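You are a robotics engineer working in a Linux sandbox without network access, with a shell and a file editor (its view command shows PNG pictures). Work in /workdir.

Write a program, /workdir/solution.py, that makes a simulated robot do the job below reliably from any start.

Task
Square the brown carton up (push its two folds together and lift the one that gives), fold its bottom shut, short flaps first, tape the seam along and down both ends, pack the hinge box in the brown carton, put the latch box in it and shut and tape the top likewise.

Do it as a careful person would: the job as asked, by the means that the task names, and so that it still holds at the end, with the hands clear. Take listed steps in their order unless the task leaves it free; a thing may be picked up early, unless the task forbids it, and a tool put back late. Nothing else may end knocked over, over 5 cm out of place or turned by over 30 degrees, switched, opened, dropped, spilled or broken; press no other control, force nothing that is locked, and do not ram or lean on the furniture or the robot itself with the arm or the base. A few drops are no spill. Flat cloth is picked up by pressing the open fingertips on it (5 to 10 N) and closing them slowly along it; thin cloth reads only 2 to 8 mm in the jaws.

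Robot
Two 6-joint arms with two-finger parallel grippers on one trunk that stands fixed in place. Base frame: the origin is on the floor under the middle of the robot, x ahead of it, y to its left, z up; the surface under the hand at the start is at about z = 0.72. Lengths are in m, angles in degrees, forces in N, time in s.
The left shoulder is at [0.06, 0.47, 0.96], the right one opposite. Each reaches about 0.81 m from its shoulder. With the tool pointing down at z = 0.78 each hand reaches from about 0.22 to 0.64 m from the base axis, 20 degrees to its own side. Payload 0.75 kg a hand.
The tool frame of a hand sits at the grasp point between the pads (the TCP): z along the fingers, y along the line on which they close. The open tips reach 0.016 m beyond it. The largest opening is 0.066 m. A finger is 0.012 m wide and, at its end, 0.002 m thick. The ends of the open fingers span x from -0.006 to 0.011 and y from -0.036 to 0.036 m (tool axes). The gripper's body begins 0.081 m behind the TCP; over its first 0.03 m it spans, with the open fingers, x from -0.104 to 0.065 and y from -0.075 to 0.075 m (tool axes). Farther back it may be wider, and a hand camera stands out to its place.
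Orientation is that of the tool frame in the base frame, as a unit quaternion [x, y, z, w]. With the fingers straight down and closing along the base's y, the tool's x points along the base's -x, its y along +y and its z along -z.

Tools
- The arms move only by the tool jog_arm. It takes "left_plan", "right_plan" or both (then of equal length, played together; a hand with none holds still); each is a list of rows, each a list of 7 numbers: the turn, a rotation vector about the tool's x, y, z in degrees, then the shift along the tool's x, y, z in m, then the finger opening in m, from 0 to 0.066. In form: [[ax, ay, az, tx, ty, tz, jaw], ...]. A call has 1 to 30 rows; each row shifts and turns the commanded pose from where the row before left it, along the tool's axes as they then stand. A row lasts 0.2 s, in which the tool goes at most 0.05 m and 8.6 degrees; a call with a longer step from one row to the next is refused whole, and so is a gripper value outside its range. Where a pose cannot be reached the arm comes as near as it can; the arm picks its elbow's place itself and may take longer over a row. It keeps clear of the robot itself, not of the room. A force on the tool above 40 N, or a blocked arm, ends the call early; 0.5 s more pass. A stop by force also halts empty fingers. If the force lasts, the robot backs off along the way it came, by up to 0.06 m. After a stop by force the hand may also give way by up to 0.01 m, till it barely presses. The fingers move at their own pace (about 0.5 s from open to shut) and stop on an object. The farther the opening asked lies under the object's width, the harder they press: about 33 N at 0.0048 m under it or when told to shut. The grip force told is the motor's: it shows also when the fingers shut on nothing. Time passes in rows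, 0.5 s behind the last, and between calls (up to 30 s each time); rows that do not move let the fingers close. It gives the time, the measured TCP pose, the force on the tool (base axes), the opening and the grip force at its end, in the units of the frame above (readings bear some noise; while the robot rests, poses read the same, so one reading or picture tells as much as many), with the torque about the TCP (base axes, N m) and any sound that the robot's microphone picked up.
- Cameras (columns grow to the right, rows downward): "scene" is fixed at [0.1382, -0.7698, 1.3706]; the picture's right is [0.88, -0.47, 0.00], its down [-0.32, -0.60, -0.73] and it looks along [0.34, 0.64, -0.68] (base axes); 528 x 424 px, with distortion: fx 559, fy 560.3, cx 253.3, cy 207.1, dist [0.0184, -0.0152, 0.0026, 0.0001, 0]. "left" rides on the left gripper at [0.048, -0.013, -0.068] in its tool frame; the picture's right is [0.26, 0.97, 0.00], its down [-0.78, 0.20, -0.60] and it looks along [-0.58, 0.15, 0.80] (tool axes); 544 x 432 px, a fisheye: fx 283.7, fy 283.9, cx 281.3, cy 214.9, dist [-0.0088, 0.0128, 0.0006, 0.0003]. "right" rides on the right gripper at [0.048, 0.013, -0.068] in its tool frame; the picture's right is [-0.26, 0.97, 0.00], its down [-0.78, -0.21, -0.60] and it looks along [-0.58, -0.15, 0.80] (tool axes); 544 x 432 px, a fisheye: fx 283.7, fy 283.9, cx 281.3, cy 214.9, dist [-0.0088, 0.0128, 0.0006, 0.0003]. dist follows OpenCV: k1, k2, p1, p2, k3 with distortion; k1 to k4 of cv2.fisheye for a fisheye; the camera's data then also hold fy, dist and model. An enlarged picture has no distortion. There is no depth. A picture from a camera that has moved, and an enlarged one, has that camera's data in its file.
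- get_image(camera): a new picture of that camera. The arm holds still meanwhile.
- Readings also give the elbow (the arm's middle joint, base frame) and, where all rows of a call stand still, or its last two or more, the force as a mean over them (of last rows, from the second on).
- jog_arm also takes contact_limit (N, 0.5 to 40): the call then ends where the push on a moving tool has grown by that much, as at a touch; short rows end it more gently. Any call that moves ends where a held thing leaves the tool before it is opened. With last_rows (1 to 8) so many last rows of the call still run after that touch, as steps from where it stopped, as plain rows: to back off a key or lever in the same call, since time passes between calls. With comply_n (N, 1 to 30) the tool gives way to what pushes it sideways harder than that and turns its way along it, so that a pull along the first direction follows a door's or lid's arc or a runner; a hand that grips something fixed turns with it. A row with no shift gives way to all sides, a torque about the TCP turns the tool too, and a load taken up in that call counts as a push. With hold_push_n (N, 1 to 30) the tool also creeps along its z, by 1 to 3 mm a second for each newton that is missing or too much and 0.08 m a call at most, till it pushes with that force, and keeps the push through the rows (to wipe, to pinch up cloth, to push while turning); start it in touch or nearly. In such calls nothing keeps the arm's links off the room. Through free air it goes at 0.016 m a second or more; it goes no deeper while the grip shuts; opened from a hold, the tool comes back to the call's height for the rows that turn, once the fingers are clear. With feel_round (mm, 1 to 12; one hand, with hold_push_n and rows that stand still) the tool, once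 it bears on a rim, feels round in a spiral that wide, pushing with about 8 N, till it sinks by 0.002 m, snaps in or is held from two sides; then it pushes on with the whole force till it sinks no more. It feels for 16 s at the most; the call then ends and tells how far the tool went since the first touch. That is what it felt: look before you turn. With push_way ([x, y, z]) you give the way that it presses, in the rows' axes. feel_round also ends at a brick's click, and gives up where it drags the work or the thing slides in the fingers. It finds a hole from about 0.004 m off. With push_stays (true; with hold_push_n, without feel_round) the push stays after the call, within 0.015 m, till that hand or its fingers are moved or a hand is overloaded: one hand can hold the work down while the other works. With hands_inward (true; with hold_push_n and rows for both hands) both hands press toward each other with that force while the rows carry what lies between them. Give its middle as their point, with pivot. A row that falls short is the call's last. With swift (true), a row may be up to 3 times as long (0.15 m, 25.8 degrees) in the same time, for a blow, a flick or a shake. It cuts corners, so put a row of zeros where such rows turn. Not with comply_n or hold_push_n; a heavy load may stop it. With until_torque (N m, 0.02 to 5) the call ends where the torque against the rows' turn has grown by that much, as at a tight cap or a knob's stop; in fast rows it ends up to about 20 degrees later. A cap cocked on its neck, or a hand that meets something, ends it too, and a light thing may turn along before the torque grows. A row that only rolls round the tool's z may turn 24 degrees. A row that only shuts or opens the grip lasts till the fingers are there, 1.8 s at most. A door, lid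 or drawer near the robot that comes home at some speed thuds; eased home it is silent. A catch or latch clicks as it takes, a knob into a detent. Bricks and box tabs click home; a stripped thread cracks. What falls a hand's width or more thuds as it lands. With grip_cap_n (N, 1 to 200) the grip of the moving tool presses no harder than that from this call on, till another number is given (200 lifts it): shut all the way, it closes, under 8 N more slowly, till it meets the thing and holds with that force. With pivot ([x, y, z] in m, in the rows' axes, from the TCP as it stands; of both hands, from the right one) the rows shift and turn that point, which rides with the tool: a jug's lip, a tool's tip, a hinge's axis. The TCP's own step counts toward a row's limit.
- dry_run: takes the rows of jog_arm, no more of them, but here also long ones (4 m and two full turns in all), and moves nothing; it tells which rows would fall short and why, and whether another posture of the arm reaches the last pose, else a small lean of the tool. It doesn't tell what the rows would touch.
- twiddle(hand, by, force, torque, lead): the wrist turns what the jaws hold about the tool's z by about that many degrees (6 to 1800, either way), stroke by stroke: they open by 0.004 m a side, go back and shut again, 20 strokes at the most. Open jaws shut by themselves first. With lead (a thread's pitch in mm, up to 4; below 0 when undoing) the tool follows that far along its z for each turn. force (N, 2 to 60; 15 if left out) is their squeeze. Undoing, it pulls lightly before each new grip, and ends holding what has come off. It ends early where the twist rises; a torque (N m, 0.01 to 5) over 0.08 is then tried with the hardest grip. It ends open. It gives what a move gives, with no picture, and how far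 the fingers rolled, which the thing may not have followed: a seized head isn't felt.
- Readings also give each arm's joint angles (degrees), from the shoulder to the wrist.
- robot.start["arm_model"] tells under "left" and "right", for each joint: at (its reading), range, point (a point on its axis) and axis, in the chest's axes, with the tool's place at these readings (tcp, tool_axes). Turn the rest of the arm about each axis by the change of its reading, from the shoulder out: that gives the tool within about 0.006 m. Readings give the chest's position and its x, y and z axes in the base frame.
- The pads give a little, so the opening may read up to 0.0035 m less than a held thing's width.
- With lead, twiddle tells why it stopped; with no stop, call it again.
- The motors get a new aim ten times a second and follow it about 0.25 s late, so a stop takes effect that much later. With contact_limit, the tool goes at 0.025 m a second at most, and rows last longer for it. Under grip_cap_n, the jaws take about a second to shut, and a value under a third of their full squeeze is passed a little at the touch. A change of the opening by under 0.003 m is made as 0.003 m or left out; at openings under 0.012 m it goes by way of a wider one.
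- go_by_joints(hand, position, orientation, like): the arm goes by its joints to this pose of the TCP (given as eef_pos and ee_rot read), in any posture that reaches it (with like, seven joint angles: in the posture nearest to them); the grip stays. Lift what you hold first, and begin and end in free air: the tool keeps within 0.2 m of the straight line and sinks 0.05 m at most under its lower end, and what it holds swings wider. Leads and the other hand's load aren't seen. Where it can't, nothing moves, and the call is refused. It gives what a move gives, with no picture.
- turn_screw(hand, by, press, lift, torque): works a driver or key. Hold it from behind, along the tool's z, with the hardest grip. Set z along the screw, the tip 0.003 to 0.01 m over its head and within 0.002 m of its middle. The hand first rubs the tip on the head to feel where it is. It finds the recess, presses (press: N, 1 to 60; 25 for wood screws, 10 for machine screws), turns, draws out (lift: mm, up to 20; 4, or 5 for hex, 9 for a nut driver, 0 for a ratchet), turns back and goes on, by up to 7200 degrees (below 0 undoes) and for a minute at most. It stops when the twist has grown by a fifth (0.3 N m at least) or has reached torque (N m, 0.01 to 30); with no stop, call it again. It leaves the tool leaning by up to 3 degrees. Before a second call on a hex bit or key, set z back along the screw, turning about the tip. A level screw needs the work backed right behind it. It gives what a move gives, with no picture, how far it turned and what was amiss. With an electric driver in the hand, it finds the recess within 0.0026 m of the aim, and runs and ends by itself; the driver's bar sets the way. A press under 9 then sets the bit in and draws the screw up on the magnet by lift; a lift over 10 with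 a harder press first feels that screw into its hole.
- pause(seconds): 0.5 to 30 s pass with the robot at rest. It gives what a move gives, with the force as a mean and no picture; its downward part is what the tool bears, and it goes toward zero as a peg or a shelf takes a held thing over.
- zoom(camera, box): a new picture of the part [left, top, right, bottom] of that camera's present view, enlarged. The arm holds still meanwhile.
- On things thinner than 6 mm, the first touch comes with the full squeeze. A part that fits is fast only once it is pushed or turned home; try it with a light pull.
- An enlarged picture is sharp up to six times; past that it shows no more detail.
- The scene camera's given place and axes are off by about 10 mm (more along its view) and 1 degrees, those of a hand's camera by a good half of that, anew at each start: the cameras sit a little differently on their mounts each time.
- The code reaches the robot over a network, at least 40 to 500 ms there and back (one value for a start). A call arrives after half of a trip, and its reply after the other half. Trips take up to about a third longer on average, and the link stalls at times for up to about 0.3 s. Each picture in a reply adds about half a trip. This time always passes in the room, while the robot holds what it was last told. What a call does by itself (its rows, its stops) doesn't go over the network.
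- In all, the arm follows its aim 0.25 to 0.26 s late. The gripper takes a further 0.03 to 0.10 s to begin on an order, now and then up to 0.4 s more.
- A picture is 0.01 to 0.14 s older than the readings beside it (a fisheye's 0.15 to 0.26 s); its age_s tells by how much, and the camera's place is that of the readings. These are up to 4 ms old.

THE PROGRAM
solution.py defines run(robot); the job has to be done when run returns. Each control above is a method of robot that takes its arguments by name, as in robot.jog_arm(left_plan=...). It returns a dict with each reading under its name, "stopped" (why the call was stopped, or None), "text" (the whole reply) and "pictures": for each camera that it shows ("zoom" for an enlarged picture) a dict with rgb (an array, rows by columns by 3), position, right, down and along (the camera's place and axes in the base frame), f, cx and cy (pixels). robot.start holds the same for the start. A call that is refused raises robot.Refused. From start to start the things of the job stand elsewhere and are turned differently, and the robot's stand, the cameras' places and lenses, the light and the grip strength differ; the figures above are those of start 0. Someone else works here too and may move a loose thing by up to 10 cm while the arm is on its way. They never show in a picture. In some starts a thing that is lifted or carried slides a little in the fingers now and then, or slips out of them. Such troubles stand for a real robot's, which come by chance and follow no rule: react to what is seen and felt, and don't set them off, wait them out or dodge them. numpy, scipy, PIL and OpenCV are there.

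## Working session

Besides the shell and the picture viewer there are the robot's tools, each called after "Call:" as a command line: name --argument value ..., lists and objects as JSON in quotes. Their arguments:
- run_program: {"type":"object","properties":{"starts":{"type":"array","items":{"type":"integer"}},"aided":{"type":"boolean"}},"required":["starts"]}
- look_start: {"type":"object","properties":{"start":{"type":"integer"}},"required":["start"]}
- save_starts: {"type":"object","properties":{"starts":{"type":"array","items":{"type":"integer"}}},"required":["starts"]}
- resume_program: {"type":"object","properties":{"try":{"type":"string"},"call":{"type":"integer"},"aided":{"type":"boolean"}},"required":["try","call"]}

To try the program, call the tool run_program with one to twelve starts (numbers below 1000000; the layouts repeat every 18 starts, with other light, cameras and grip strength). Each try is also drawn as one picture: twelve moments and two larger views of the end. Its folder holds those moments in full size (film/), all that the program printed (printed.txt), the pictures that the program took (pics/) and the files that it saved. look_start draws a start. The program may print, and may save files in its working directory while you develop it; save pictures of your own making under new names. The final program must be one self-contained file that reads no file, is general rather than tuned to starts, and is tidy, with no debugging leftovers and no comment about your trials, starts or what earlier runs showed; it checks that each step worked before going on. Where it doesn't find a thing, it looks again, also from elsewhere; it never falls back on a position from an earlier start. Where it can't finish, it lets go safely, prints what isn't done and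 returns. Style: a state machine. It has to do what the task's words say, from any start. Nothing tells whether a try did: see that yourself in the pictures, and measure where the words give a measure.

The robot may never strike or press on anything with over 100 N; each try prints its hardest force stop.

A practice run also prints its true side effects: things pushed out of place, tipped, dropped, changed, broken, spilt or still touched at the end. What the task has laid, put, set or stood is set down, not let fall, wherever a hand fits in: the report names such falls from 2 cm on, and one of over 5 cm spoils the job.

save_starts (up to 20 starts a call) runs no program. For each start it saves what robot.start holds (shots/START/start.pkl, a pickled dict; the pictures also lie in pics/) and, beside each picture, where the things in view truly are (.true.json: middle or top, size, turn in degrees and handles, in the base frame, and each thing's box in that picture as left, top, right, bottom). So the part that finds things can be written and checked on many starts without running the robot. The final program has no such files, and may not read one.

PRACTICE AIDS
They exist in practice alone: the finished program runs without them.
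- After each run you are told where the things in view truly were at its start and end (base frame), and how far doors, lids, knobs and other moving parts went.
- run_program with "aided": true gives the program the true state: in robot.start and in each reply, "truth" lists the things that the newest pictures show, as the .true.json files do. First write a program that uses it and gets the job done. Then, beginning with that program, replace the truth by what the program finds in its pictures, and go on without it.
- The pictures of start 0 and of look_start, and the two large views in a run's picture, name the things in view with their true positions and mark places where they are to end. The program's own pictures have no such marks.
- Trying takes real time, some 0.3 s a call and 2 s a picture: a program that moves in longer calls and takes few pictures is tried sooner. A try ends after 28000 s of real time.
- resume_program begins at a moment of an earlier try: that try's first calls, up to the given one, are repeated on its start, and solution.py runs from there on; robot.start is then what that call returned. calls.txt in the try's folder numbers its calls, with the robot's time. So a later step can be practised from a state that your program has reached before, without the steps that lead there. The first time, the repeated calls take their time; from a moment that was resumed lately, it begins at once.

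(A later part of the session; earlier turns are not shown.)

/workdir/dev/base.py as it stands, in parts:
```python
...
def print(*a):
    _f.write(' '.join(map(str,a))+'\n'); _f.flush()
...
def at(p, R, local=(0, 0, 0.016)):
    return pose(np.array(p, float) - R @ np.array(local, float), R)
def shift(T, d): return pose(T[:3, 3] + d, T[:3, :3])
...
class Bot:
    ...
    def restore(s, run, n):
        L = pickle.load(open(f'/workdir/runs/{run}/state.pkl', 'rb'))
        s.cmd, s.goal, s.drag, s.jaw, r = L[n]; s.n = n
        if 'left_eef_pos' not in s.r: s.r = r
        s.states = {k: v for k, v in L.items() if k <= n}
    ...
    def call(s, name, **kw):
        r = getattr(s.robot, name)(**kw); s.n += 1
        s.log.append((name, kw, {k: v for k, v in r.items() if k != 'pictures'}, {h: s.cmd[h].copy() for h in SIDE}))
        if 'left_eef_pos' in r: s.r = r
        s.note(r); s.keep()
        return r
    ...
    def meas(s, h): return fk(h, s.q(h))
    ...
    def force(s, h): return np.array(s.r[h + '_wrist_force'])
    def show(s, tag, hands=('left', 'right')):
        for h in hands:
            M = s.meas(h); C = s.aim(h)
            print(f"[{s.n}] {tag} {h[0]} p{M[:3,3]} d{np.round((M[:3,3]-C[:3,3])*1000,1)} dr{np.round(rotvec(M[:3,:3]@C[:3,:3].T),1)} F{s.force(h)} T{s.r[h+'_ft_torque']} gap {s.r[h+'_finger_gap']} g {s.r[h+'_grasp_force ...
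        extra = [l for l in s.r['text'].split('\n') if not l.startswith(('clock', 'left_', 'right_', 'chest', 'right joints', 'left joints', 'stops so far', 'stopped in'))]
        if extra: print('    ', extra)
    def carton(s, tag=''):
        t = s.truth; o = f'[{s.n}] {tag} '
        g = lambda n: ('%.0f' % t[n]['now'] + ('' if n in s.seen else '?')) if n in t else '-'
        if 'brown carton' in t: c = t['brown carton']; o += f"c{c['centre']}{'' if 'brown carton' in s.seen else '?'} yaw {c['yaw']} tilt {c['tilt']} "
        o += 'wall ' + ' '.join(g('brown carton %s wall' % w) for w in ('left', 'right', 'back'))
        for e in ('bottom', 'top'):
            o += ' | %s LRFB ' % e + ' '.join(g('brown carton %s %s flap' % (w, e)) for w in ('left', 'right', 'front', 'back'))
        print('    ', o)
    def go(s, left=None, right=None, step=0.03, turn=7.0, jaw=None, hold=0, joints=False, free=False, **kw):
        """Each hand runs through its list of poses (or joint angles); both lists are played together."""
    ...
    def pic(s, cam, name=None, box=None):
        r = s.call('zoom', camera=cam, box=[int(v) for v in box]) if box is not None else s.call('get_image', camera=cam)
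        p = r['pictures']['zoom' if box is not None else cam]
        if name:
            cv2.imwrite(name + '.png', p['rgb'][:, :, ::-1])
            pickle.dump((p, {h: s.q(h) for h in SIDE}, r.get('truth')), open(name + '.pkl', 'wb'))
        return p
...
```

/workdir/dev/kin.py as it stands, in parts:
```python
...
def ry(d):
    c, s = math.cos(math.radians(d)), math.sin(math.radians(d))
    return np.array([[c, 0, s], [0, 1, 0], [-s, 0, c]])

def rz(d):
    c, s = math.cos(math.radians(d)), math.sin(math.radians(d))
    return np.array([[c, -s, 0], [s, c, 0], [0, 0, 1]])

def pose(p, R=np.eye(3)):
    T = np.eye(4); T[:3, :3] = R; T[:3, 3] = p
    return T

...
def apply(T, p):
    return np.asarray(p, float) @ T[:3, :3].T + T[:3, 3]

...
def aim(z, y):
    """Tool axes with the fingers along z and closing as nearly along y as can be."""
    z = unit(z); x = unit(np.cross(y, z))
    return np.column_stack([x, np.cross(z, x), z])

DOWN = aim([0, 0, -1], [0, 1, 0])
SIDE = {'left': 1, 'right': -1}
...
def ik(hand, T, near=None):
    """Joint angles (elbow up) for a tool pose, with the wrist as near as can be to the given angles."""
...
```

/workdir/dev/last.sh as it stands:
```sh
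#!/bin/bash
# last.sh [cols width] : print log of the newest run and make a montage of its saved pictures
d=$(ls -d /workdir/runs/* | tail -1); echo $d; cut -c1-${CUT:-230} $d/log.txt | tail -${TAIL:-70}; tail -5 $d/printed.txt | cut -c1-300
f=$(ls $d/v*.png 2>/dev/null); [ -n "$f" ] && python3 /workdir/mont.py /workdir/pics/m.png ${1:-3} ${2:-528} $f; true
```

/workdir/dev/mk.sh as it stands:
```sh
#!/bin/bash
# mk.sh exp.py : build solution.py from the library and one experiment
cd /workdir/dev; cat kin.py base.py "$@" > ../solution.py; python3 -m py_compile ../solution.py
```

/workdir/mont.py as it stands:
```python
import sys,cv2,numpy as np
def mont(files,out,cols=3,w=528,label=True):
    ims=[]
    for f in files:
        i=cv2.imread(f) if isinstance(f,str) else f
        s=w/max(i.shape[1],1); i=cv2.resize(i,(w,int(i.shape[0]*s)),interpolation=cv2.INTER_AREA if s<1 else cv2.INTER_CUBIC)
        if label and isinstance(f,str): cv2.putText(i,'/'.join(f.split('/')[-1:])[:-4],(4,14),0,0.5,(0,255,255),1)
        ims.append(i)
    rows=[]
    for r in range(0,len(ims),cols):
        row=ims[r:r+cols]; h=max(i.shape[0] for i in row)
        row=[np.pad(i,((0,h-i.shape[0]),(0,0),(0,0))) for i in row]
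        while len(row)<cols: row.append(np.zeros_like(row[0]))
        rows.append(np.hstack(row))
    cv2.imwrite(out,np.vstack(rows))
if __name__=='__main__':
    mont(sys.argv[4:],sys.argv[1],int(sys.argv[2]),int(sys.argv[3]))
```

```bash
cd /workdir/dev && ./last.sh
```

```text
/workdir/runs/015_start0
6 in [ 0.3169 -0.3986  0.7265] [ 0.3188 -0.0195  0.7211] [ 3.8 -2.5  0.3] 2.0 [0.32, -0.135, 0.722] 0 
7 in [ 0.3163 -0.3963  0.7264] [ 0.3196 -0.0205  0.7222] [ 5.2 -1.6 -4.3] 2.0 [0.32, -0.135, 0.722] 0 
8 in [ 0.3153 -0.3947  0.7266] [ 0.3194 -0.022   0.7224] [-1.3  0.3 -7.7] 2.0 [0.321, -0.134, 0.722] 0 
9 in [ 0.3169 -0.3939  0.7276] [ 0.3194 -0.0221  0.7216] [-0.2 -3.7 -2.4] 2.0 [0.321, -0.133, 0.722] 0 
10 in [ 0.3182 -0.3938  0.728 ] [ 0.3198 -0.0222  0.7216] [-1.7 -7.3 -2. ] 2.0 [0.322, -0.133, 0.722] 0 
11 in [ 0.3201 -0.3938  0.728 ] [ 0.3202 -0.0221  0.7216] [-0.6 -9.2 -0.7] 2.0 [0.323, -0.133, 0.722] 0 
12 in [ 0.3215 -0.3936  0.7279] [ 0.3207 -0.0219  0.7216] [  1.7 -12.6   0.4] 2.4 [0.323, -0.133, 0.722] 0 
13 in [ 0.3224 -0.3933  0.7278] [ 0.3214 -0.0215  0.7216] [  2.3 -16.1  -1. ] 2.2 [0.324, -0.132, 0.722] 0 
14 in [ 0.3236 -0.3932  0.7275] [ 0.3226 -0.0213  0.7217] [  5.4 -19.6  -3. ] 2.1 [0.325, -0.132, 0.722] 0 
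15 in [ 0.324  -0.3931  0.7272] [ 0.323  -0.0212  0.7217] [  5.4 -21.6  -2.8] 2.0 [0.326, -0.132, 0.722] 0 
16 up [ 0.3243 -0.393   0.7289] [ 0.3234 -0.0213  0.7217] [  5.2 -22.6  -2.8] 2.7 [0.326, -0.132, 0.722] 0 
17 up [ 0.3235 -0.3931  0.7309] [ 0.3237 -0.0214  0.7217] [  3.7 -19.2  -8.3] 3.4 [0.326, -0.132, 0.722] 0 
18 up [ 0.322  -0.3928  0.7308] [ 0.3239 -0.0215  0.7218] [  1.3 -18.5  -7.6] 3.4 [0.326, -0.132, 0.722] 0 
19 up [ 0.3221 -0.3932  0.7316] [ 0.324  -0.0217  0.7217] [  3.6 -19.4  -8.5] 3.7 [0.326, -0.132, 0.722] 0 
20 up [ 0.3224 -0.3927  0.7332] [ 0.3242 -0.0217  0.7217] [  2.7 -18.3  -9.1] 4.3 [0.326, -0.132, 0.722] 0 
21 up [ 0.3224 -0.3928  0.7347] [ 0.3244 -0.0218  0.7217] [  1.3 -18.6  -7.4] 4.9 [0.326, -0.132, 0.722] 0 
22 up [ 0.3233 -0.3925  0.7382] [ 0.3248 -0.0216  0.7218] [  1.6 -19.3  -8.2] 6.1 [0.327, -0.132, 0.722] 0 
23 up [ 0.3235 -0.3923  0.7406] [ 0.3249 -0.0217  0.7218] [  5.  -20.2  -8.5] 7.1 [0.327, -0.132, 0.722] 0 
24 up [ 0.3238 -0.3917  0.7437] [ 0.3251 -0.0216  0.7218] [  5.2 -19.1  -8.9] 8.3 [0.327, -0.132, 0.722] 0 
25 up [ 0.3239 -0.3916  0.7469] [ 0.3252 -0.0216  0.7218] [  5.  -17.4  -8. ] 9.6 [0.327, -0.132, 0.722] 0 
26 up [ 0.3236 -0.391   0.7499] [ 0.3253 -0.0217  0.7218] [  4.7 -17.4  -7.9] 10.8 [0.327, -0.132, 0.722] 0 
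27 up [ 0.3236 -0.3905  0.7532] [ 0.3251 -0.0217  0.7218] [  5.1 -15.2  -8.3] 12.1 [0.327, -0.133, 0.722] 0 
28 up [ 0.3232 -0.3899  0.7554] [ 0.3252 -0.0218  0.7218] [  5.6 -15.6  -7.5] 13.0 [0.327, -0.133, 0.722] 0 
29 up [ 0.3226 -0.3894  0.7585] [ 0.3253 -0.0219  0.7218] [  5.2 -14.2  -7.3] 14.1 [0.327, -0.133, 0.722] 0 
     [32]  c[0.327, -0.133, 0.722] yaw -90.0 tilt 0 wall 14 14 166 | bottom LRFB 0 -0 0 0 | top LRFB 0 -0? 0? 0
```

```bash
cd /workdir/dev && cat > e5.py <<'EOF'
OFF0={'left':[0.55,0.76,-0.96,-2.36,1.49,-1.82],'right':[1.22,-0.01,0.62,-3.03,-1.77,-5.37]}
def run(robot):
    b = Bot(robot,OFF0); b.restore('015_start0',29); x=0.323
    RR=aim([0,0.8,-1],[0,1,0.8]); RL=aim([0,-0.85,-1],[0,1,-0.85])
    ang=lambda: b.truth['brown carton left wall']['now']
    tip=lambda h: apply(b.meas(h),[0,0,0.016])
    say=lambda t,r: print(b.n,t,tip('right'),tip('left'),b.force('right'),b.force('left'),ang(),b.truth['brown carton']['centre'],b.truth['brown carton']['tilt'],r['stopped'] or '')
    arc=lambda t,r=0.15: np.array([x,-0.243-r*np.cos(np.radians(t)),0.7225+r*np.sin(np.radians(t))])
    print(apply(b.aim('right'),[0,0,0.016]),apply(b.aim('left'),[0,0,0.016]))
    b.pic('scene')
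    for t in (22,30,45,60):
        r=b.go(right=at(arc(t,0.147)+[0,0.002,0],RR),left=at([x,-0.024,0.7228],RL),step=0.008); say(t,r)
    def release(t):
        r=b.go(right=at(arc(t,0.18)+[0,-0.02,0],RR),step=0.008); say('off',r)
        r=b.go(right=at(arc(t-30,0.19),RR),step=0.02); say('off',r)
        r=b.call('pause',seconds=3); say('later',r)
    release(60)
    b.pic('scene','v1')
    t=ang()
    b.go(right=[at(arc(t-5,0.17),RR),at(arc(t,0.149),RR)],step=0.01)
    for t in (60,70,80,90):
        r=b.go(right=at(arc(t,0.148),RR),step=0.008); say(t,r)
    b.pic('scene','v2'); b.pic('right','v3'); b.pic('left','v4')
    release(90)
    b.pic('scene','v5'); b.carton()
EOF
./mk.sh e5.py
```

```text
(no output)
```

Call:
resume_program --try "015_start0" --call 29 --aided true

```text
start 0: the program ran to its end; ended at 71 s after 21 calls; force stops 0; side effects: none; picture: runs/016_start0/film.png
truly, at the start (base frame, m): brown carton middle [0.32, -0.135, 0.722], turned -90.0 degrees; hinge box middle [0.394, 0.201, 0.734], turned -170.0 degrees; brown carton inside top [0.28, -0.135, 0.798], turned -90.0 degrees; latch box middle [0.444, 0.1, 0.737], turned 175.0 degrees; brown carton left wall middle [0.32, -0.1, 0.728], turned to 2.0 degrees (shut 90.0, open 0.0); brown carton left top flap middle [0.4, -0.1, 0.728], turned to 0.0 degrees (shut 90.0, open 0.0); brown carton left bottom flap middle [0.24, -0.1, 0.728], turned to 0.0 degrees (shut 90.0, open 0.0); brown carton front top flap middle [0.404, -0.135, 0.722], turned to 0.0 degrees (shut 90.0, open 0.0); brown carton front bottom flap middle [0.236, -0.135, 0.722], turned to 0.0 degrees (shut 90.0, open 0.0); brown carton back wall middle [0.32, -0.285, 0.731], turned to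 178.0 degrees (shut 90.0, open 0.0); brown carton back top flap middle [0.404, -0.285, 0.731], turned to 0.0 degrees (shut 90.0, open 0.0); brown carton back bottom flap middle [0.236, -0.285, 0.731], turned to 0.0 degrees (shut 90.0, open 0.0); brown carton right wall middle [0.32, -0.32, 0.724], turned to 2.0 degrees (shut 90.0, open 0.0); brown carton right top flap middle [0.4, -0.32, 0.724], turned to -0.0 degrees (shut 90.0, open 0.0); brown carton right bottom flap middle [0.24, -0.32, 0.724], turned to -0.0 degrees (shut 90.0, open 0.0); leaflet middle [0.699, -0.21, 0.853], turned -90.0 degrees
truly, at the end (base frame, m): brown carton middle [0.327, -0.131, 0.722], turned -91.0 degrees; hinge box middle [0.394, 0.201, 0.734], turned -170.0 degrees; brown carton inside top [0.287, -0.13, 0.798], turned -91.0 degrees; latch box middle [0.444, 0.1, 0.737], turned 175.0 degrees; brown carton left wall middle [0.328, -0.084, 0.765], turned to 32.0 degrees (shut 90.0, open 0.0); brown carton left bottom flap middle [0.248, -0.082, 0.765], turned to 0.0 degrees (shut 90.0, open 0.0); brown carton left top flap middle [0.408, -0.085, 0.765], turned to 0.0 degrees (shut 90.0, open 0.0); brown carton back wall middle [0.325, -0.258, 0.805], turned to 148.0 degrees (shut 90.0, open 0.0); brown carton right wall middle [0.324, -0.306, 0.762], turned to 32.0 degrees (shut 90.0, open 0.0); brown carton front bottom flap middle [0.243, -0.129, 0.722], turned to 0.1 degrees (shut 90.0, open 0.0); brown carton back bottom flap middle [0.241, -0.256, 0.805], turned to 0.0 degrees (shut 90.0, open 0.0); brown carton back top flap middle [0.408, -0.26, 0.805], turned to 0.0 degrees (shut 90.0, open 0.0); brown carton right bottom flap middle [0.244, -0.304, 0.762], turned to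 -0.0 degrees (shut 90.0, open 0.0); brown carton right top flap middle [0.404, -0.307, 0.762], turned to -0.0 degrees (shut 90.0, open 0.0); red tape gun middle [0.361, -0.557, 0.749], turned 9.0 degrees; leaflet middle [0.699, -0.21, 0.853], turned -90.0 degrees
truly, parts that move: brown carton left wall turns from 90 (shut) to 0 (open) degrees: 2 at the start, 2 to 90 on the way, 32 at the end; brown carton left top flap turns from 90 (shut) to 0 (open) degrees: 0 at the start, 0 to 0 on the way, 0 at the end; brown carton left bottom flap turns from 90 (shut) to 0 (open) degrees: 0 at the start, 0 to 0 on the way, 0 at the end; brown carton front top flap turns from 90 (shut) to 0 (open) degrees: 0 at the start, 0 to 0.1 on the way, 0.1 at the end; brown carton front bottom flap turns from 90 (shut) to 0 (open) degrees: 0 at the start, 0 to 0.1 on the way, 0.1 at the end; brown carton back wall turns from 90 (shut) to 0 (open) degrees: 178 at the start, 90 to 178 on the way, 148 at the end; brown carton back top flap turns from 90 (shut) to 0 (open) degrees: 0 at the start, 0 to 0 on the way, 0 at the end; brown carton back bottom flap turns from 90 (shut) to 0 (open) degrees: 0 at the start, 0 to 0 on the way, 0 at the end
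```

```bash
cd /workdir/dev && ./last.sh
```

```text
/workdir/runs/016_start0
[ 0.3209 -0.382   0.7598] [ 0.3198 -0.03    0.7278]
31 22 [ 0.3222 -0.3828  0.7763] [ 0.3259 -0.0209  0.7211] [  2.2 -11.5  -5.5] [1.1 2.4 7.2] 21.3 [0.327, -0.132, 0.722] 0 
32 30 [ 0.3224 -0.3739  0.7953] [ 0.3259 -0.0206  0.7209] [ 6.3 -9.7 -5.2] [1.2 3.7 8. ] 29.3 [0.327, -0.132, 0.722] 0 
33 45 [ 0.3207 -0.3487  0.8269] [ 0.3254 -0.0192  0.7192] [-0.1 -4.9 -5.1] [1.6 2.8 8. ] 44.7 [0.327, -0.131, 0.722] 0 
34 60 [ 0.3237 -0.3179  0.8517] [ 0.3254 -0.0192  0.7192] [-0.2 -5.1 -4.1] [1.9 2.2 8. ] 60.1 [0.328, -0.131, 0.722] 0 
35 off [ 0.323  -0.3529  0.8792] [ 0.3253 -0.0193  0.7192] [ 1.3  1.6 -7.3] [2.  2.6 6.8] 13.9 [0.327, -0.132, 0.722] 0 
36 off [ 0.3203 -0.405   0.8183] [ 0.3253 -0.0193  0.7192] [-7.2  1.5  4.8] [1.2 3.2 7. ] 13.9 [0.327, -0.132, 0.722] 0 
37 later [ 0.3216 -0.4065  0.8176] [ 0.3253 -0.0193  0.7192] [-5.2  1.7  3.3] [1.5 1.6 6.6] 13.9 [0.327, -0.132, 0.722] 0 
40 60 [ 0.3243 -0.3191  0.8504] [ 0.3264 -0.018   0.7191] [-0.4 -2.4 -7.8] [ 0.4  7.9 10.4] 58.9 [0.329, -0.13, 0.722] 0 
41 70 [ 0.3246 -0.295   0.8623] [ 0.3264 -0.018   0.7191] [ 0.5 -3.9 -3.1] [1.9 6.1 9.1] 69.6 [0.329, -0.13, 0.722] 0 
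42 80 [ 0.3247 -0.2708  0.8699] [ 0.3264 -0.018   0.7191] [ 0.6 -3.  -4.4] [1.  5.3 9.2] 79.5 [0.329, -0.131, 0.723] 0 
43 90 [ 0.3247 -0.2442  0.8729] [ 0.3264 -0.0179  0.7191] [-8.8 -8.4  9.7] [0.6 4.7 5.7] 89.9 [0.329, -0.131, 0.723] 1 
47 off [ 0.3219 -0.2644  0.9016] [ 0.3264 -0.018   0.7191] [-0.2  0.8 -7.6] [0.4 6.6 9.1] 73.2 [0.327, -0.13, 0.738] 8 
48 off [ 0.3192 -0.3373  0.8867] [ 0.3262 -0.0181  0.7191] [-0.5  0.3  2.8] [0.7 6.1 9. ] 32.0 [0.327, -0.131, 0.722] 0 
49 later [ 0.3183 -0.3385  0.8858] [ 0.3262 -0.0181  0.7191] [0.2 2.2 2. ] [1.4 6.4 8.8] 32.0 [0.327, -0.131, 0.722] 0 
     [50]  c[0.327, -0.131, 0.722] yaw -91.0 tilt 0 wall 32 32 148 | bottom LRFB 0 -0 0 0 | top LRFB 0 -0 0? 0
```

View /workdir/pics/m.png

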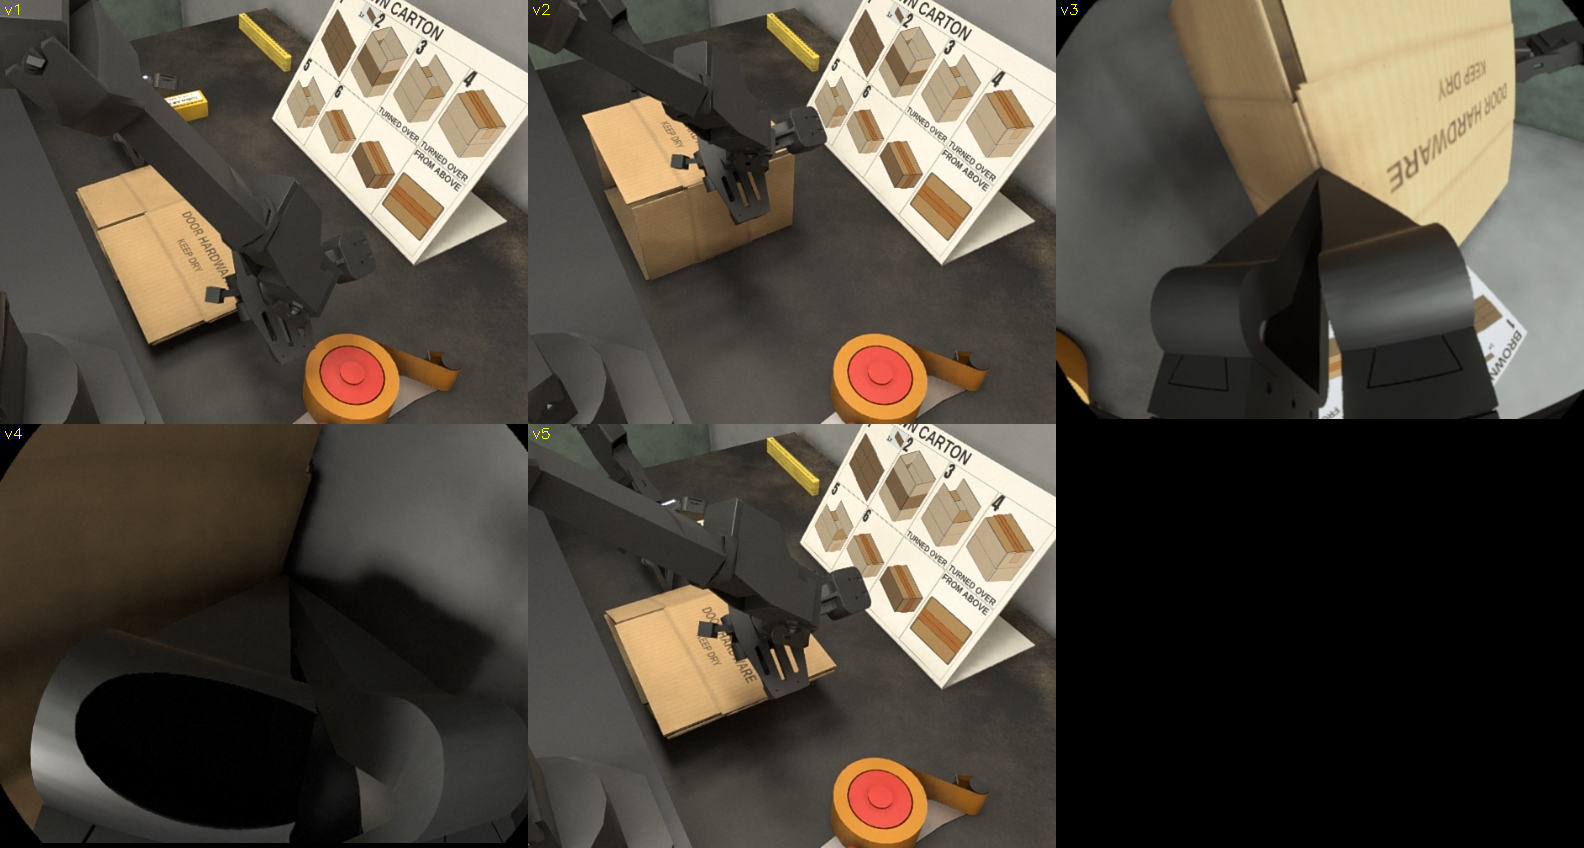

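```bash
cd /workdir/dev && cat > e5.py <<'EOF'
OFF0={'left':[0.55,0.76,-0.96,-2.36,1.49,-1.82],'right':[1.22,-0.01,0.62,-3.03,-1.77,-5.37]}
def run(robot):
    b = Bot(robot,OFF0); b.restore('016_start0',49); x=0.323
    RR=aim([0,0.8,-1],[0,1,0.8]); RL=aim([0,-0.85,-1],[0,1,-0.85])
    ang=lambda: b.truth['brown carton left wall']['now']
    tip=lambda h: apply(b.meas(h),[0,0,0.016])
    say=lambda t,r: print(b.n,t,tip('right'),tip('left'),b.force('right'),b.force('left'),ang(),b.truth['brown carton']['centre'],b.truth['brown carton']['tilt'],r['stopped'] or '')
    arc=lambda t,r=0.15: np.array([x,-0.241-r*np.cos(np.radians(t)),0.7225+r*np.sin(np.radians(t))])
    b.pic('scene')
    def cycle(top,wait):
        t=ang()
        b.go(right=[at(arc(t,0.19),RR),at(arc(t-2,0.165),RR),at(arc(t,0.149),RR)],step=0.015)
        r=b.go(right=[at(arc(a,0.149),RR) for a in np.linspace(t,top,8)],step=0.015); say('top',r)
        if wait: r=b.call('pause',seconds=wait); say('held',r)
        r=b.go(right=[at(arc(a,0.151),RR) for a in np.linspace(top,45,5)]+[at(arc(40,0.19),RR)],step=0.02); say('off',r)
    cycle(89,0); cycle(89,0); cycle(89,30); cycle(89,30)
    r=b.call('pause',seconds=30); say('rest',r)
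    b.pic('scene','v5'); b.carton()
EOF
./mk.sh e5.py
```

```text
(no output)
```

Call:
resume_program --try "016_start0" --call 49 --aided true

```text
start 0: the program ran to its end; ended at 199 s after 17 calls; force stops 0; side effects: none; picture: runs/017_start0/film.png
truly, at the start (base frame, m): brown carton middle [0.32, -0.135, 0.722], turned -90.0 degrees; hinge box middle [0.394, 0.201, 0.734], turned -170.0 degrees; brown carton inside top [0.28, -0.135, 0.798], turned -90.0 degrees; latch box middle [0.444, 0.1, 0.737], turned 175.0 degrees; brown carton left wall middle [0.32, -0.1, 0.728], turned to 2.0 degrees (shut 90.0, open 0.0); brown carton left top flap middle [0.4, -0.1, 0.728], turned to 0.0 degrees (shut 90.0, open 0.0); brown carton left bottom flap middle [0.24, -0.1, 0.728], turned to 0.0 degrees (shut 90.0, open 0.0); brown carton front top flap middle [0.404, -0.135, 0.722], turned to 0.0 degrees (shut 90.0, open 0.0); brown carton front bottom flap middle [0.236, -0.135, 0.722], turned to 0.0 degrees (shut 90.0, open 0.0); brown carton back wall middle [0.32, -0.285, 0.731], turned to 178.0 degrees (shut 90.0, open 0.0); brown carton back top flap middle [0.404, -0.285, 0.731], turned to 0.0 degrees (shut 90.0, open 0.0); brown carton back bottom flap middle [0.236, -0.285, 0.731], turned to 0.0 degrees (shut 90.0, open 0.0); brown carton right wall middle [0.32, -0.32, 0.724], turned to 2.0 degrees (shut 90.0, open 0.0); brown carton right top flap middle [0.4, -0.32, 0.724], turned to -0.0 degrees (shut 90.0, open 0.0); brown carton right bottom flap middle [0.24, -0.32, 0.724], turned to -0.0 degrees (shut 90.0, open 0.0); leaflet middle [0.699, -0.21, 0.853], turned -90.0 degrees
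truly, at the end (base frame, m): brown carton middle [0.327, -0.131, 0.722], turned -91.0 degrees; hinge box middle [0.394, 0.201, 0.734], turned -170.0 degrees; brown carton inside top [0.287, -0.13, 0.798], turned -91.0 degrees; latch box middle [0.444, 0.1, 0.737], turned 175.0 degrees; brown carton left wall middle [0.328, -0.076, 0.774], turned to 40.5 degrees (shut 90.0, open 0.0); brown carton left bottom flap middle [0.248, -0.075, 0.774], turned to 0.0 degrees (shut 90.0, open 0.0); brown carton left top flap middle [0.408, -0.078, 0.774], turned to 0.0 degrees (shut 90.0, open 0.0); brown carton right wall middle [0.324, -0.299, 0.771], turned to 40.5 degrees (shut 90.0, open 0.0); brown carton front bottom flap middle [0.243, -0.129, 0.722], turned to 0.9 degrees (shut 90.0, open 0.0); brown carton right bottom flap middle [0.244, -0.297, 0.771], turned to -0.0 degrees (shut 90.0, open 0.0); brown carton back wall middle [0.325, -0.245, 0.823], turned to 139.5 degrees (shut 90.0, open 0.0); brown carton back bottom flap middle [0.241, -0.243, 0.823], turned to 0.0 degrees (shut 90.0, open 0.0); brown carton back top flap middle [0.408, -0.246, 0.823], turned to 0.0 degrees (shut 90.0, open 0.0); red tape gun middle [0.361, -0.557, 0.749], turned 9.0 degrees; leaflet middle [0.699, -0.21, 0.853], turned -90.0 degrees
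truly, parts that move: brown carton left wall turns from 90 (shut) to 0 (open) degrees: 2 at the start, 2 to 90.3 on the way, 40.5 at the end; brown carton left top flap turns from 90 (shut) to 0 (open) degrees: 0 at the start, 0 to 0 on the way, 0 at the end; brown carton left bottom flap turns from 90 (shut) to 0 (open) degrees: 0 at the start, 0 to 0 on the way, 0 at the end; brown carton front top flap turns from 90 (shut) to 0 (open) degrees: 0 at the start, 0 to 0 on the way, 0 at the end; brown carton front bottom flap turns from 90 (shut) to 0 (open) degrees: 0 at the start, 0 to 0.9 on the way, 0.9 at the end; brown carton back wall turns from 90 (shut) to 0 (open) degrees: 178 at the start, 89.7 to 178 on the way, 139.5 at the end; brown carton back top flap turns from 90 (shut) to 0 (open) degrees: 0 at the start, 0 to 0 on the way, 0 at the end; brown carton back bottom flap turns from 90 (shut) to 0 (open) degrees: 0 at the start, 0 to 0 on the way, 0 at the end
```

```bash
cd /workdir/dev && ./last.sh
```

```text
/workdir/runs/017_start0
52 top [ 0.3237 -0.2448  0.8731] [ 0.3261 -0.018   0.7192] [-7.5 -5.   6.1] [0.  4.  7.1] 89.8 [0.327, -0.131, 0.723] 1 
53 off [ 0.3241 -0.3852  0.8444] [ 0.3261 -0.018   0.7192] [ 0.3  1.4 -8. ] [0.1 5.4 8.3] 35.2 [0.327, -0.13, 0.722] 0 
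55 top [ 0.3239 -0.2442  0.8728] [ 0.326  -0.0181  0.7192] [-7.7 -7.2  9.4] [0.7 5.2 6.9] 90.1 [0.327, -0.131, 0.723] 1 
56 off [ 0.3234 -0.3862  0.8446] [ 0.326  -0.0182  0.7192] [ 1.2  1.2 -7.7] [0.3 6.3 8.2] 36.7 [0.326, -0.13, 0.722] 0 
58 top [ 0.3233 -0.2444  0.873 ] [ 0.326  -0.0182  0.7192] [-7.8 -5.6  6.7] [1.6 4.2 7.6] 90.0 [0.327, -0.132, 0.723] 1 
59 held [ 0.3261 -0.244   0.8729] [ 0.3259 -0.0182  0.7192] [-2.5 -4.7  8.4] [1.1 5.  8.6] 90.2 [0.329, -0.132, 0.723] 1 
60 off [ 0.3227 -0.386   0.8441] [ 0.3259 -0.0182  0.7192] [ 0.4  0.7 -8.3] [0.3 5.8 9.1] 40.4 [0.327, -0.131, 0.722] 0 
62 top [ 0.3237 -0.2444  0.8731] [ 0.3259 -0.0184  0.7192] [-9.2 -6.7  8.6] [1.9 4.8 6.4] 90.1 [0.327, -0.132, 0.723] 1 
63 held [ 0.3265 -0.244   0.8728] [ 0.326  -0.0184  0.7192] [-2.5 -4.5  7.8] [0.6 4.3 7.7] 90.3 [0.329, -0.132, 0.723] 1 
64 off [ 0.3218 -0.3849  0.8446] [ 0.3259 -0.0184  0.7192] [ 0.3  1.3 -7.5] [0.4 4.3 8. ] 40.5 [0.327, -0.131, 0.722] 0 
65 rest [ 0.324  -0.3866  0.8478] [ 0.3259 -0.0183  0.7191] [ 2.1  0.2 -2.7] [1.4 5.  7.5] 40.5 [0.327, -0.131, 0.722] 0 
     [66]  c[0.327, -0.131, 0.722] yaw -91.0 tilt 0 wall 40 40 140 | bottom LRFB 0 -0 1 0 | top LRFB 0 -0? - 0
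```

```bash
cd /workdir && ls runs/*/ | head -120 | tr '\n' ' '; cat dev/cam.py; python3 - <<'EOF'
import json
for t in json.load(open('/workdir/shots/0/pics/000_scene.true.json')) if False else []: print(t)
EOF
ls shots/0 shots/0/pics; grep -l "tape gun" shots/*/pics/*.true.json | head -3
```

```text
runs/002_start1/: pics  runs/003_start0/: calls.txt film film.png fold_zoom.png gun2_zoom.png gun_zoom.png leaf2_zoom.png leaf_r.png leaf_zoom.png ov_right.png ovz_zoom.png pics printed.txt sc_scene.png solution.py  runs/004_start0/: calls.txt film film.png log.pkl pics printed.txt solution.py tilt.png touch.png touchr.png  runs/005_start0/: calls.txt film film.png log.pkl log.txt pics printed.txt solution.py v0.png v1.png v2.png v3.png v4.png v5.png v6.png v7.png  runs/006_start0/: calls.txt film film.png log.pkl log.txt pics printed.txt solution.py v0.png v1.png v2.png v3.png v5.png  runs/007_start0/: calls.txt film film.png log.pkl log.txt pics printed.txt solution.py  runs/007_start14/: calls.txt film film.png log.pkl log.txt pics printed.txt solution.py  runs/008_start0/: calls.txt film film.png log.pkl log.txt pics printed.txt solution.py state.pkl v0.pkl v0.png v1.pkl v1.png v2.pkl v2.png v3.pkl v3.png v5.pkl v5.png  runs/009_start0/: calls.txt film film.png log.txt pics printed.txt solution.py state.pkl v2.pkl v2.png v3.pkl v3.png v5.pkl class Cam:
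    """A picture with its camera: world points to pixels and back."""
    def __init__(s, p, T=None):
        s.rgb = p.get('rgb'); s.f = p['f']; s.fy = p.get('fy', p['f']); s.cx = p['cx']; s.cy = p['cy']
        s.model = p.get('model', 'plain'); s.k = np.asarray(p.get('dist', np.zeros(5)), float)
        u, _, v = np.linalg.svd(np.column_stack([p['right'], p['down'], p['along']]))
        s.told = pose(p['position'], u @ v)
        s.T = s.told if T is None else T
    def pix(s, P, T=None):
        T = s.T if T is None else T
        c = (np.asarray(P, float) - T[:3, 3]) @ T[:3, :3]
        x, y, z = c[..., 0], c[..., 1], c[..., 2]; k = s.k
        if s.model == 'fisheye':
            r = np.maximum(np.hypot(x, y), 1e-9); t = np.arctan2(r, z); t2 = t * t
            d = t * (1 + t2 * (k[0] + t2 * (k[1] + t2 * (k[2] + t2 * k[3])))) / r
            x, y = x * d, y * d
        else:
            z = np.maximum(z, 1e-3); x, y = x / z, y / z
            if s.model == 'radial':
                r2 = np.minimum(x * x + y * y, 1.5); d = 1 + r2 * (k[0] + r2 * (k[1] + r2 * k[4]))
                x, y = x * d + 2 * k[2] * x * y + k[3] * (r2 + 2 * x * x), y * d + k[2] * (r2 + 2 * y * y) + 2 * k[3] * x * y
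        return np.stack([s.f * x + s.cx, s.fy * y + s.cy], -1)
    def ray(s, uv):
        uv = np.asarray(uv, float); k = s.k
        x, y = (uv[..., 0] - s.cx) / s.f, (uv[..., 1] - s.cy) / s.fy
        if s.model == 'fisheye':
            d = np.maximum(np.hypot(x, y), 1e-9); t = d.copy()
            for _ in range(6):
                t2 = t * t; t = d / (1 + t2 * (k[0] + t2 * (k[1] + t2 * (k[2] + t2 * k[3]))))
            c = np.stack([x / d * np.sin(t), y / d * np.sin(t), np.cos(t)], -1)
        else:
            if s.model == 'radial':
                x0, y0 = x, y
                for _ in range(5):
                    r2 = x * x + y * y; d = 1 + r2 * (k[0] + r2 * (k[1] + r2 * k[4]))
                    x, y = (x0 - 2 * k[2] * x * y - k[3] * (r2 + 2 * x * x)) / d, (y0 - k[2] * (r2 + 2 * y * y) - 2 * k[3] * x * y) / d
            c = np.stack([x, y, np.ones_like(x)], -1); c = c / np.linalg.norm(c, axis=-1, keepdims=True)
        return c @ s.T[:3, :3].T
    def on_level(s, uv, z):
        d = s.ray(uv); o = s.T[:3, 3]
        return o + d * ((z - o[2]) / np.minimum(d[..., 2], -1e-3))[..., None]

def nudge(T, d):
    """The pose T shifted by d[:3] (m) and turned by d[3:] (degrees), both in base axes."""
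    return pose(T[:3, 3] + d[:3], Rot.from_rotvec(d[3:6], degrees=True).as_matrix() @ T[:3, :3])
shots/0:
pics
start.pkl

shots/0/pics:
000_left.json
000_left.png
000_left.true.json
000_right.json
000_right.png
000_right.true.json
000_scene.json
000_scene.png
000_scene.true.json
shots/1/pics/000_left.true.json
shots/1/pics/000_right.true.json
shots/1/pics/000_scene.true.json
```

```bash
cd /workdir/dev && cat >> base.py <<'EOF'
OFF0={'left':[0.55,0.76,-0.96,-2.36,1.49,-1.82],'right':[1.22,-0.01,0.62,-3.03,-1.77,-5.37]}
def mount(h):
    s = SIDE[h]; u, _, v = np.linalg.svd(np.column_stack([[0.26 * s, 0.97, 0], [-0.78, 0.205 * s, -0.6], [-0.58, 0.15 * s, 0.8]]))
    return pose([0.048, -0.013 * s, -0.068], u @ v)
def view(h, target, R, dist):
    """tool pose with axes R whose camera looks at the target from that far"""
    C = pose([0, 0, 0], R) @ mount(h)
    return pose(np.array(target) - dist * C[:3, 2] - C[:3, 3], R)
EOF
cat > e6.py <<'EOF'
def run(robot):
    b = Bot(robot,OFF0)
    G=np.array([0.354,-0.556,0.749]); nose=G+rz(10)@[0.13,-0.02,0]
    V=[(G,ry(35)@DOWN,0.28,200),(nose,ry(35)@DOWN,0.17,110),(nose,rz(-70)@ry(-20)@DOWN,0.2,90),(G,rz(-90)@ry(-25)@DOWN,0.3,200),(G,rz(80)@ry(-25)@DOWN,0.3,200),(nose,rz(100)@ry(-25)@DOWN,0.2,90)]
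    b.go(right=at([0.35,-0.45,1.0],DOWN))
    for i,(t,R,d,w) in enumerate(V):
        T=view('right',t,R,d); print(T[:3,3],ik('right',T,b.goal['right']))
        b.go(right=[shift(b.aim('right'),[0,0,0.06]),shift(T,[0,0,0.06]),T],joints=True,hold=2); b.show('v',['right'])
        b.pic('right','v%d'%i,box=[281-w,215-w*0.8,281+w,215+w*0.8])
        b.pic('right','w%d'%i)
    print(b.truth['red tape gun'])
EOF
./mk.sh e6.py
```

```text
(no output)
```

Call:
run_program --starts '[0]' --aided true

```text
start 0: the program ran to its end; ended at 29 s after 20 calls; force stops 0; side effects: none; picture: runs/018_start0/film.png
truly, at the start (base frame, m): brown carton middle [0.32, -0.135, 0.722], turned -90.0 degrees; hinge box middle [0.394, 0.201, 0.734], turned -170.0 degrees; brown carton inside top [0.28, -0.135, 0.798], turned -90.0 degrees; latch box middle [0.444, 0.1, 0.737], turned 175.0 degrees; brown carton left wall middle [0.32, -0.1, 0.728], turned to 2.0 degrees (shut 90.0, open 0.0); brown carton left top flap middle [0.4, -0.1, 0.728], turned to 0.0 degrees (shut 90.0, open 0.0); brown carton left bottom flap middle [0.24, -0.1, 0.728], turned to 0.0 degrees (shut 90.0, open 0.0); brown carton front top flap middle [0.404, -0.135, 0.722], turned to 0.0 degrees (shut 90.0, open 0.0); brown carton front bottom flap middle [0.236, -0.135, 0.722], turned to 0.0 degrees (shut 90.0, open 0.0); brown carton back wall middle [0.32, -0.285, 0.731], turned to 178.0 degrees (shut 90.0, open 0.0); brown carton back top flap middle [0.404, -0.285, 0.731], turned to 0.0 degrees (shut 90.0, open 0.0); brown carton back bottom flap middle [0.236, -0.285, 0.731], turned to 0.0 degrees (shut 90.0, open 0.0); brown carton right wall middle [0.32, -0.32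, 0.724], turned to 2.0 degrees (shut 90.0, open 0.0); brown carton right top flap middle [0.4, -0.32, 0.724], turned to -0.0 degrees (shut 90.0, open 0.0); brown carton right bottom flap middle [0.24, -0.32, 0.724], turned to -0.0 degrees (shut 90.0, open 0.0); leaflet middle [0.699, -0.21, 0.853], turned -90.0 degrees
truly, at the end (base frame, m): brown carton middle [0.32, -0.135, 0.722], turned -90.0 degrees; hinge box middle [0.394, 0.201, 0.734], turned -170.0 degrees; brown carton inside top [0.28, -0.135, 0.798], turned -90.0 degrees; latch box middle [0.444, 0.1, 0.737], turned 175.0 degrees; red tape gun middle [0.354, -0.556, 0.749], turned 10.0 degrees; brown carton right top flap middle [0.4, -0.32, 0.724], turned to -0.0 degrees (shut 90.0, open 0.0); brown carton right wall middle [0.32, -0.32, 0.724], turned to 2.0 degrees (shut 90.0, open 0.0); brown carton left wall middle [0.32, -0.1, 0.728], turned to 2.0 degrees (shut 90.0, open 0.0); brown carton left top flap middle [0.4, -0.1, 0.728], turned to 0.0 degrees (shut 90.0, open 0.0); brown carton back top flap middle [0.404, -0.285, 0.731], turned to 0.0 degrees (shut 90.0, open 0.0); brown carton back wall middle [0.32, -0.285, 0.731], turned to 178.0 degrees (shut 90.0, open 0.0); brown carton right bottom flap middle [0.24, -0.32, 0.724], turned to -0.0 degrees (shut 90.0, open 0.0); brown carton left bottom flap middle [0.24, -0.1, 0.728], turned to 0.0 degrees (shut 90.0, open 0.0); brown carton front top flap middle [0.404, -0.135, 0.722], turned to 0.0 degrees (shut 90.0, open 0.0); brown carton back bottom flap middle [0.236, -0.285, 0.731], turned to 0.0 degrees (shut 90.0, open 0.0); brown carton front bottom flap middle [0.236, -0.135, 0.722], turned to 0.0 degrees (shut 90.0, open 0.0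)
truly, parts that move: brown carton left wall turns from 90 (shut) to 0 (open) degrees: 2 at the start, 2 to 2 on the way, 2 at the end; brown carton left top flap turns from 90 (shut) to 0 (open) degrees: 0 at the start, 0 to 0 on the way, 0 at the end; brown carton left bottom flap turns from 90 (shut) to 0 (open) degrees: 0 at the start, 0 to 0 on the way, 0 at the end; brown carton front top flap turns from 90 (shut) to 0 (open) degrees: 0 at the start, 0 to 0 on the way, 0 at the end; brown carton front bottom flap turns from 90 (shut) to 0 (open) degrees: 0 at the start, 0 to 0 on the way, 0 at the end; brown carton back wall turns from 90 (shut) to 0 (open) degrees: 178 at the start, 178 to 178 on the way, 178 at the end; brown carton back top flap turns from 90 (shut) to 0 (open) degrees: 0 at the start, 0 to 0 on the way, 0 at the end; brown carton back bottom flap turns from 90 (shut) to 0 (open) degrees: 0 at the start, 0 to 0 on the way, 0 at the end
```

```bash
cd /workdir/dev && CUT=400 ./last.sh 3 660
```

```text
/workdir/runs/018_start0
[ 0.3503 -0.5264  0.9425] [-7.9233 15.3326 99.7971 -4.5992 99.5821 -7.2712]
[2] v r p[ 0.3495 -0.5264  0.937 ] d[-0.8 -0.  -5.5] dr[ 1.1  0.4 -0. ] F[1.4 0.6 4. ] T[0.01, 0.31, 0.04] gap 0.066 g 0.0 q[ -8.  16. 100.  -4.  99.  -8.] 
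[ 0.4834 -0.5402  0.8338] [ -7.4378  48.8506  63.6642  -4.357  102.2237  -7.0281]
[5] v r p[ 0.4827 -0.5356  0.8278] d[-0.7  4.6 -6. ] dr[1.1 0.5 0. ] F[ 2.8 -1.1  3.7] T[0.01, 0.28, 0.04] gap 0.066 g 0.0 q[ -7.  50.  64.  -3. 102.  -7.] 
[ 0.4694 -0.4577  0.8126] [ 11.2041  24.2548 109.8124 -27.8833  46.2798 100.7357]
[8] v r p[ 0.4666 -0.4544  0.81  ] d[-2.8  3.3 -2.5] dr[0.8 0.3 0.4] F[2.4 0.6 4.1] T[-0.04, 0.27, -0.11] gap 0.066 g 0.1 q[ 11.  24. 110. -27.  46. 100.] 
[ 0.3867 -0.3694  0.8522] [ 29.5259  17.4898 113.0261 -24.0423  64.5036 132.8724]
[11] v r p[ 0.385  -0.3678  0.8502] d[-1.7  1.6 -2. ] dr[ 0.4  0.4 -0.1] F[0.8 0.5 3.8] T[-0.14, 0.27, -0.08] gap 0.066 g 0.0 q[ 30.  18. 113. -23.  64. 133.] 
[ 0.2894 -0.7341  0.8522] [-58.2665  22.3187 104.9194  17.1366  72.7014 213.715 ]
!! limit right [-58.  11. 101. -24.  65. 128.] [ 30.  22. 113.  17.  82. 217.]
[15] v r p[ 0.3835 -0.5581  0.9002] d[ 94.1 176.   48. ] dr[-5.5 -6.7 96. ] F[-9.   2.7 -1.5] T[-0.17, -0.27, 0.06] gap 0.066 g 0.0 q[-14.  14. 104.  -2.  79. 170.] 
     ['right hand out of reach, approached as far as the arm can: row 1 (row 1: joint 6 at its end (1 is at the shoulder); short by 0.012 m and 6.0 degrees)']
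[ 0.4857 -0.655   0.804 ] [-31.3315  44.6691  74.4868  18.8893  78.5916 221.9882]
!! limit right [-58.  16.  72.  16.  73. 214.] [-31.  45. 105.  19.  86. 225.]
[18] v r p[ 0.3742 -0.5377  0.9508] d[-111.5  117.3  146.8] dr[-3.2 -6.9 78.9] F[11.7 -2.6  0.2] T[0.16, 0.28, 0.02] gap 0.066 g 0.0 q[-11.   9. 102.  -1.  87. 170.] 
     ['right hand out of reach, approached as far as the arm can: row 5 (row 5: joint 6 at its end (1 is at the shoulder); short by 0.028 m and 2.0 degrees)']
{'name': 'red tape gun', 'centre': [0.354, -0.556, 0.749], 'size': [0.307, 0.125, 0.058], 'yaw': 10.0, 'tilt': 0, 'foot_top_z': [0.72, 0.778], 'handles': [[0.265, -0.589, 0.749]]}
```

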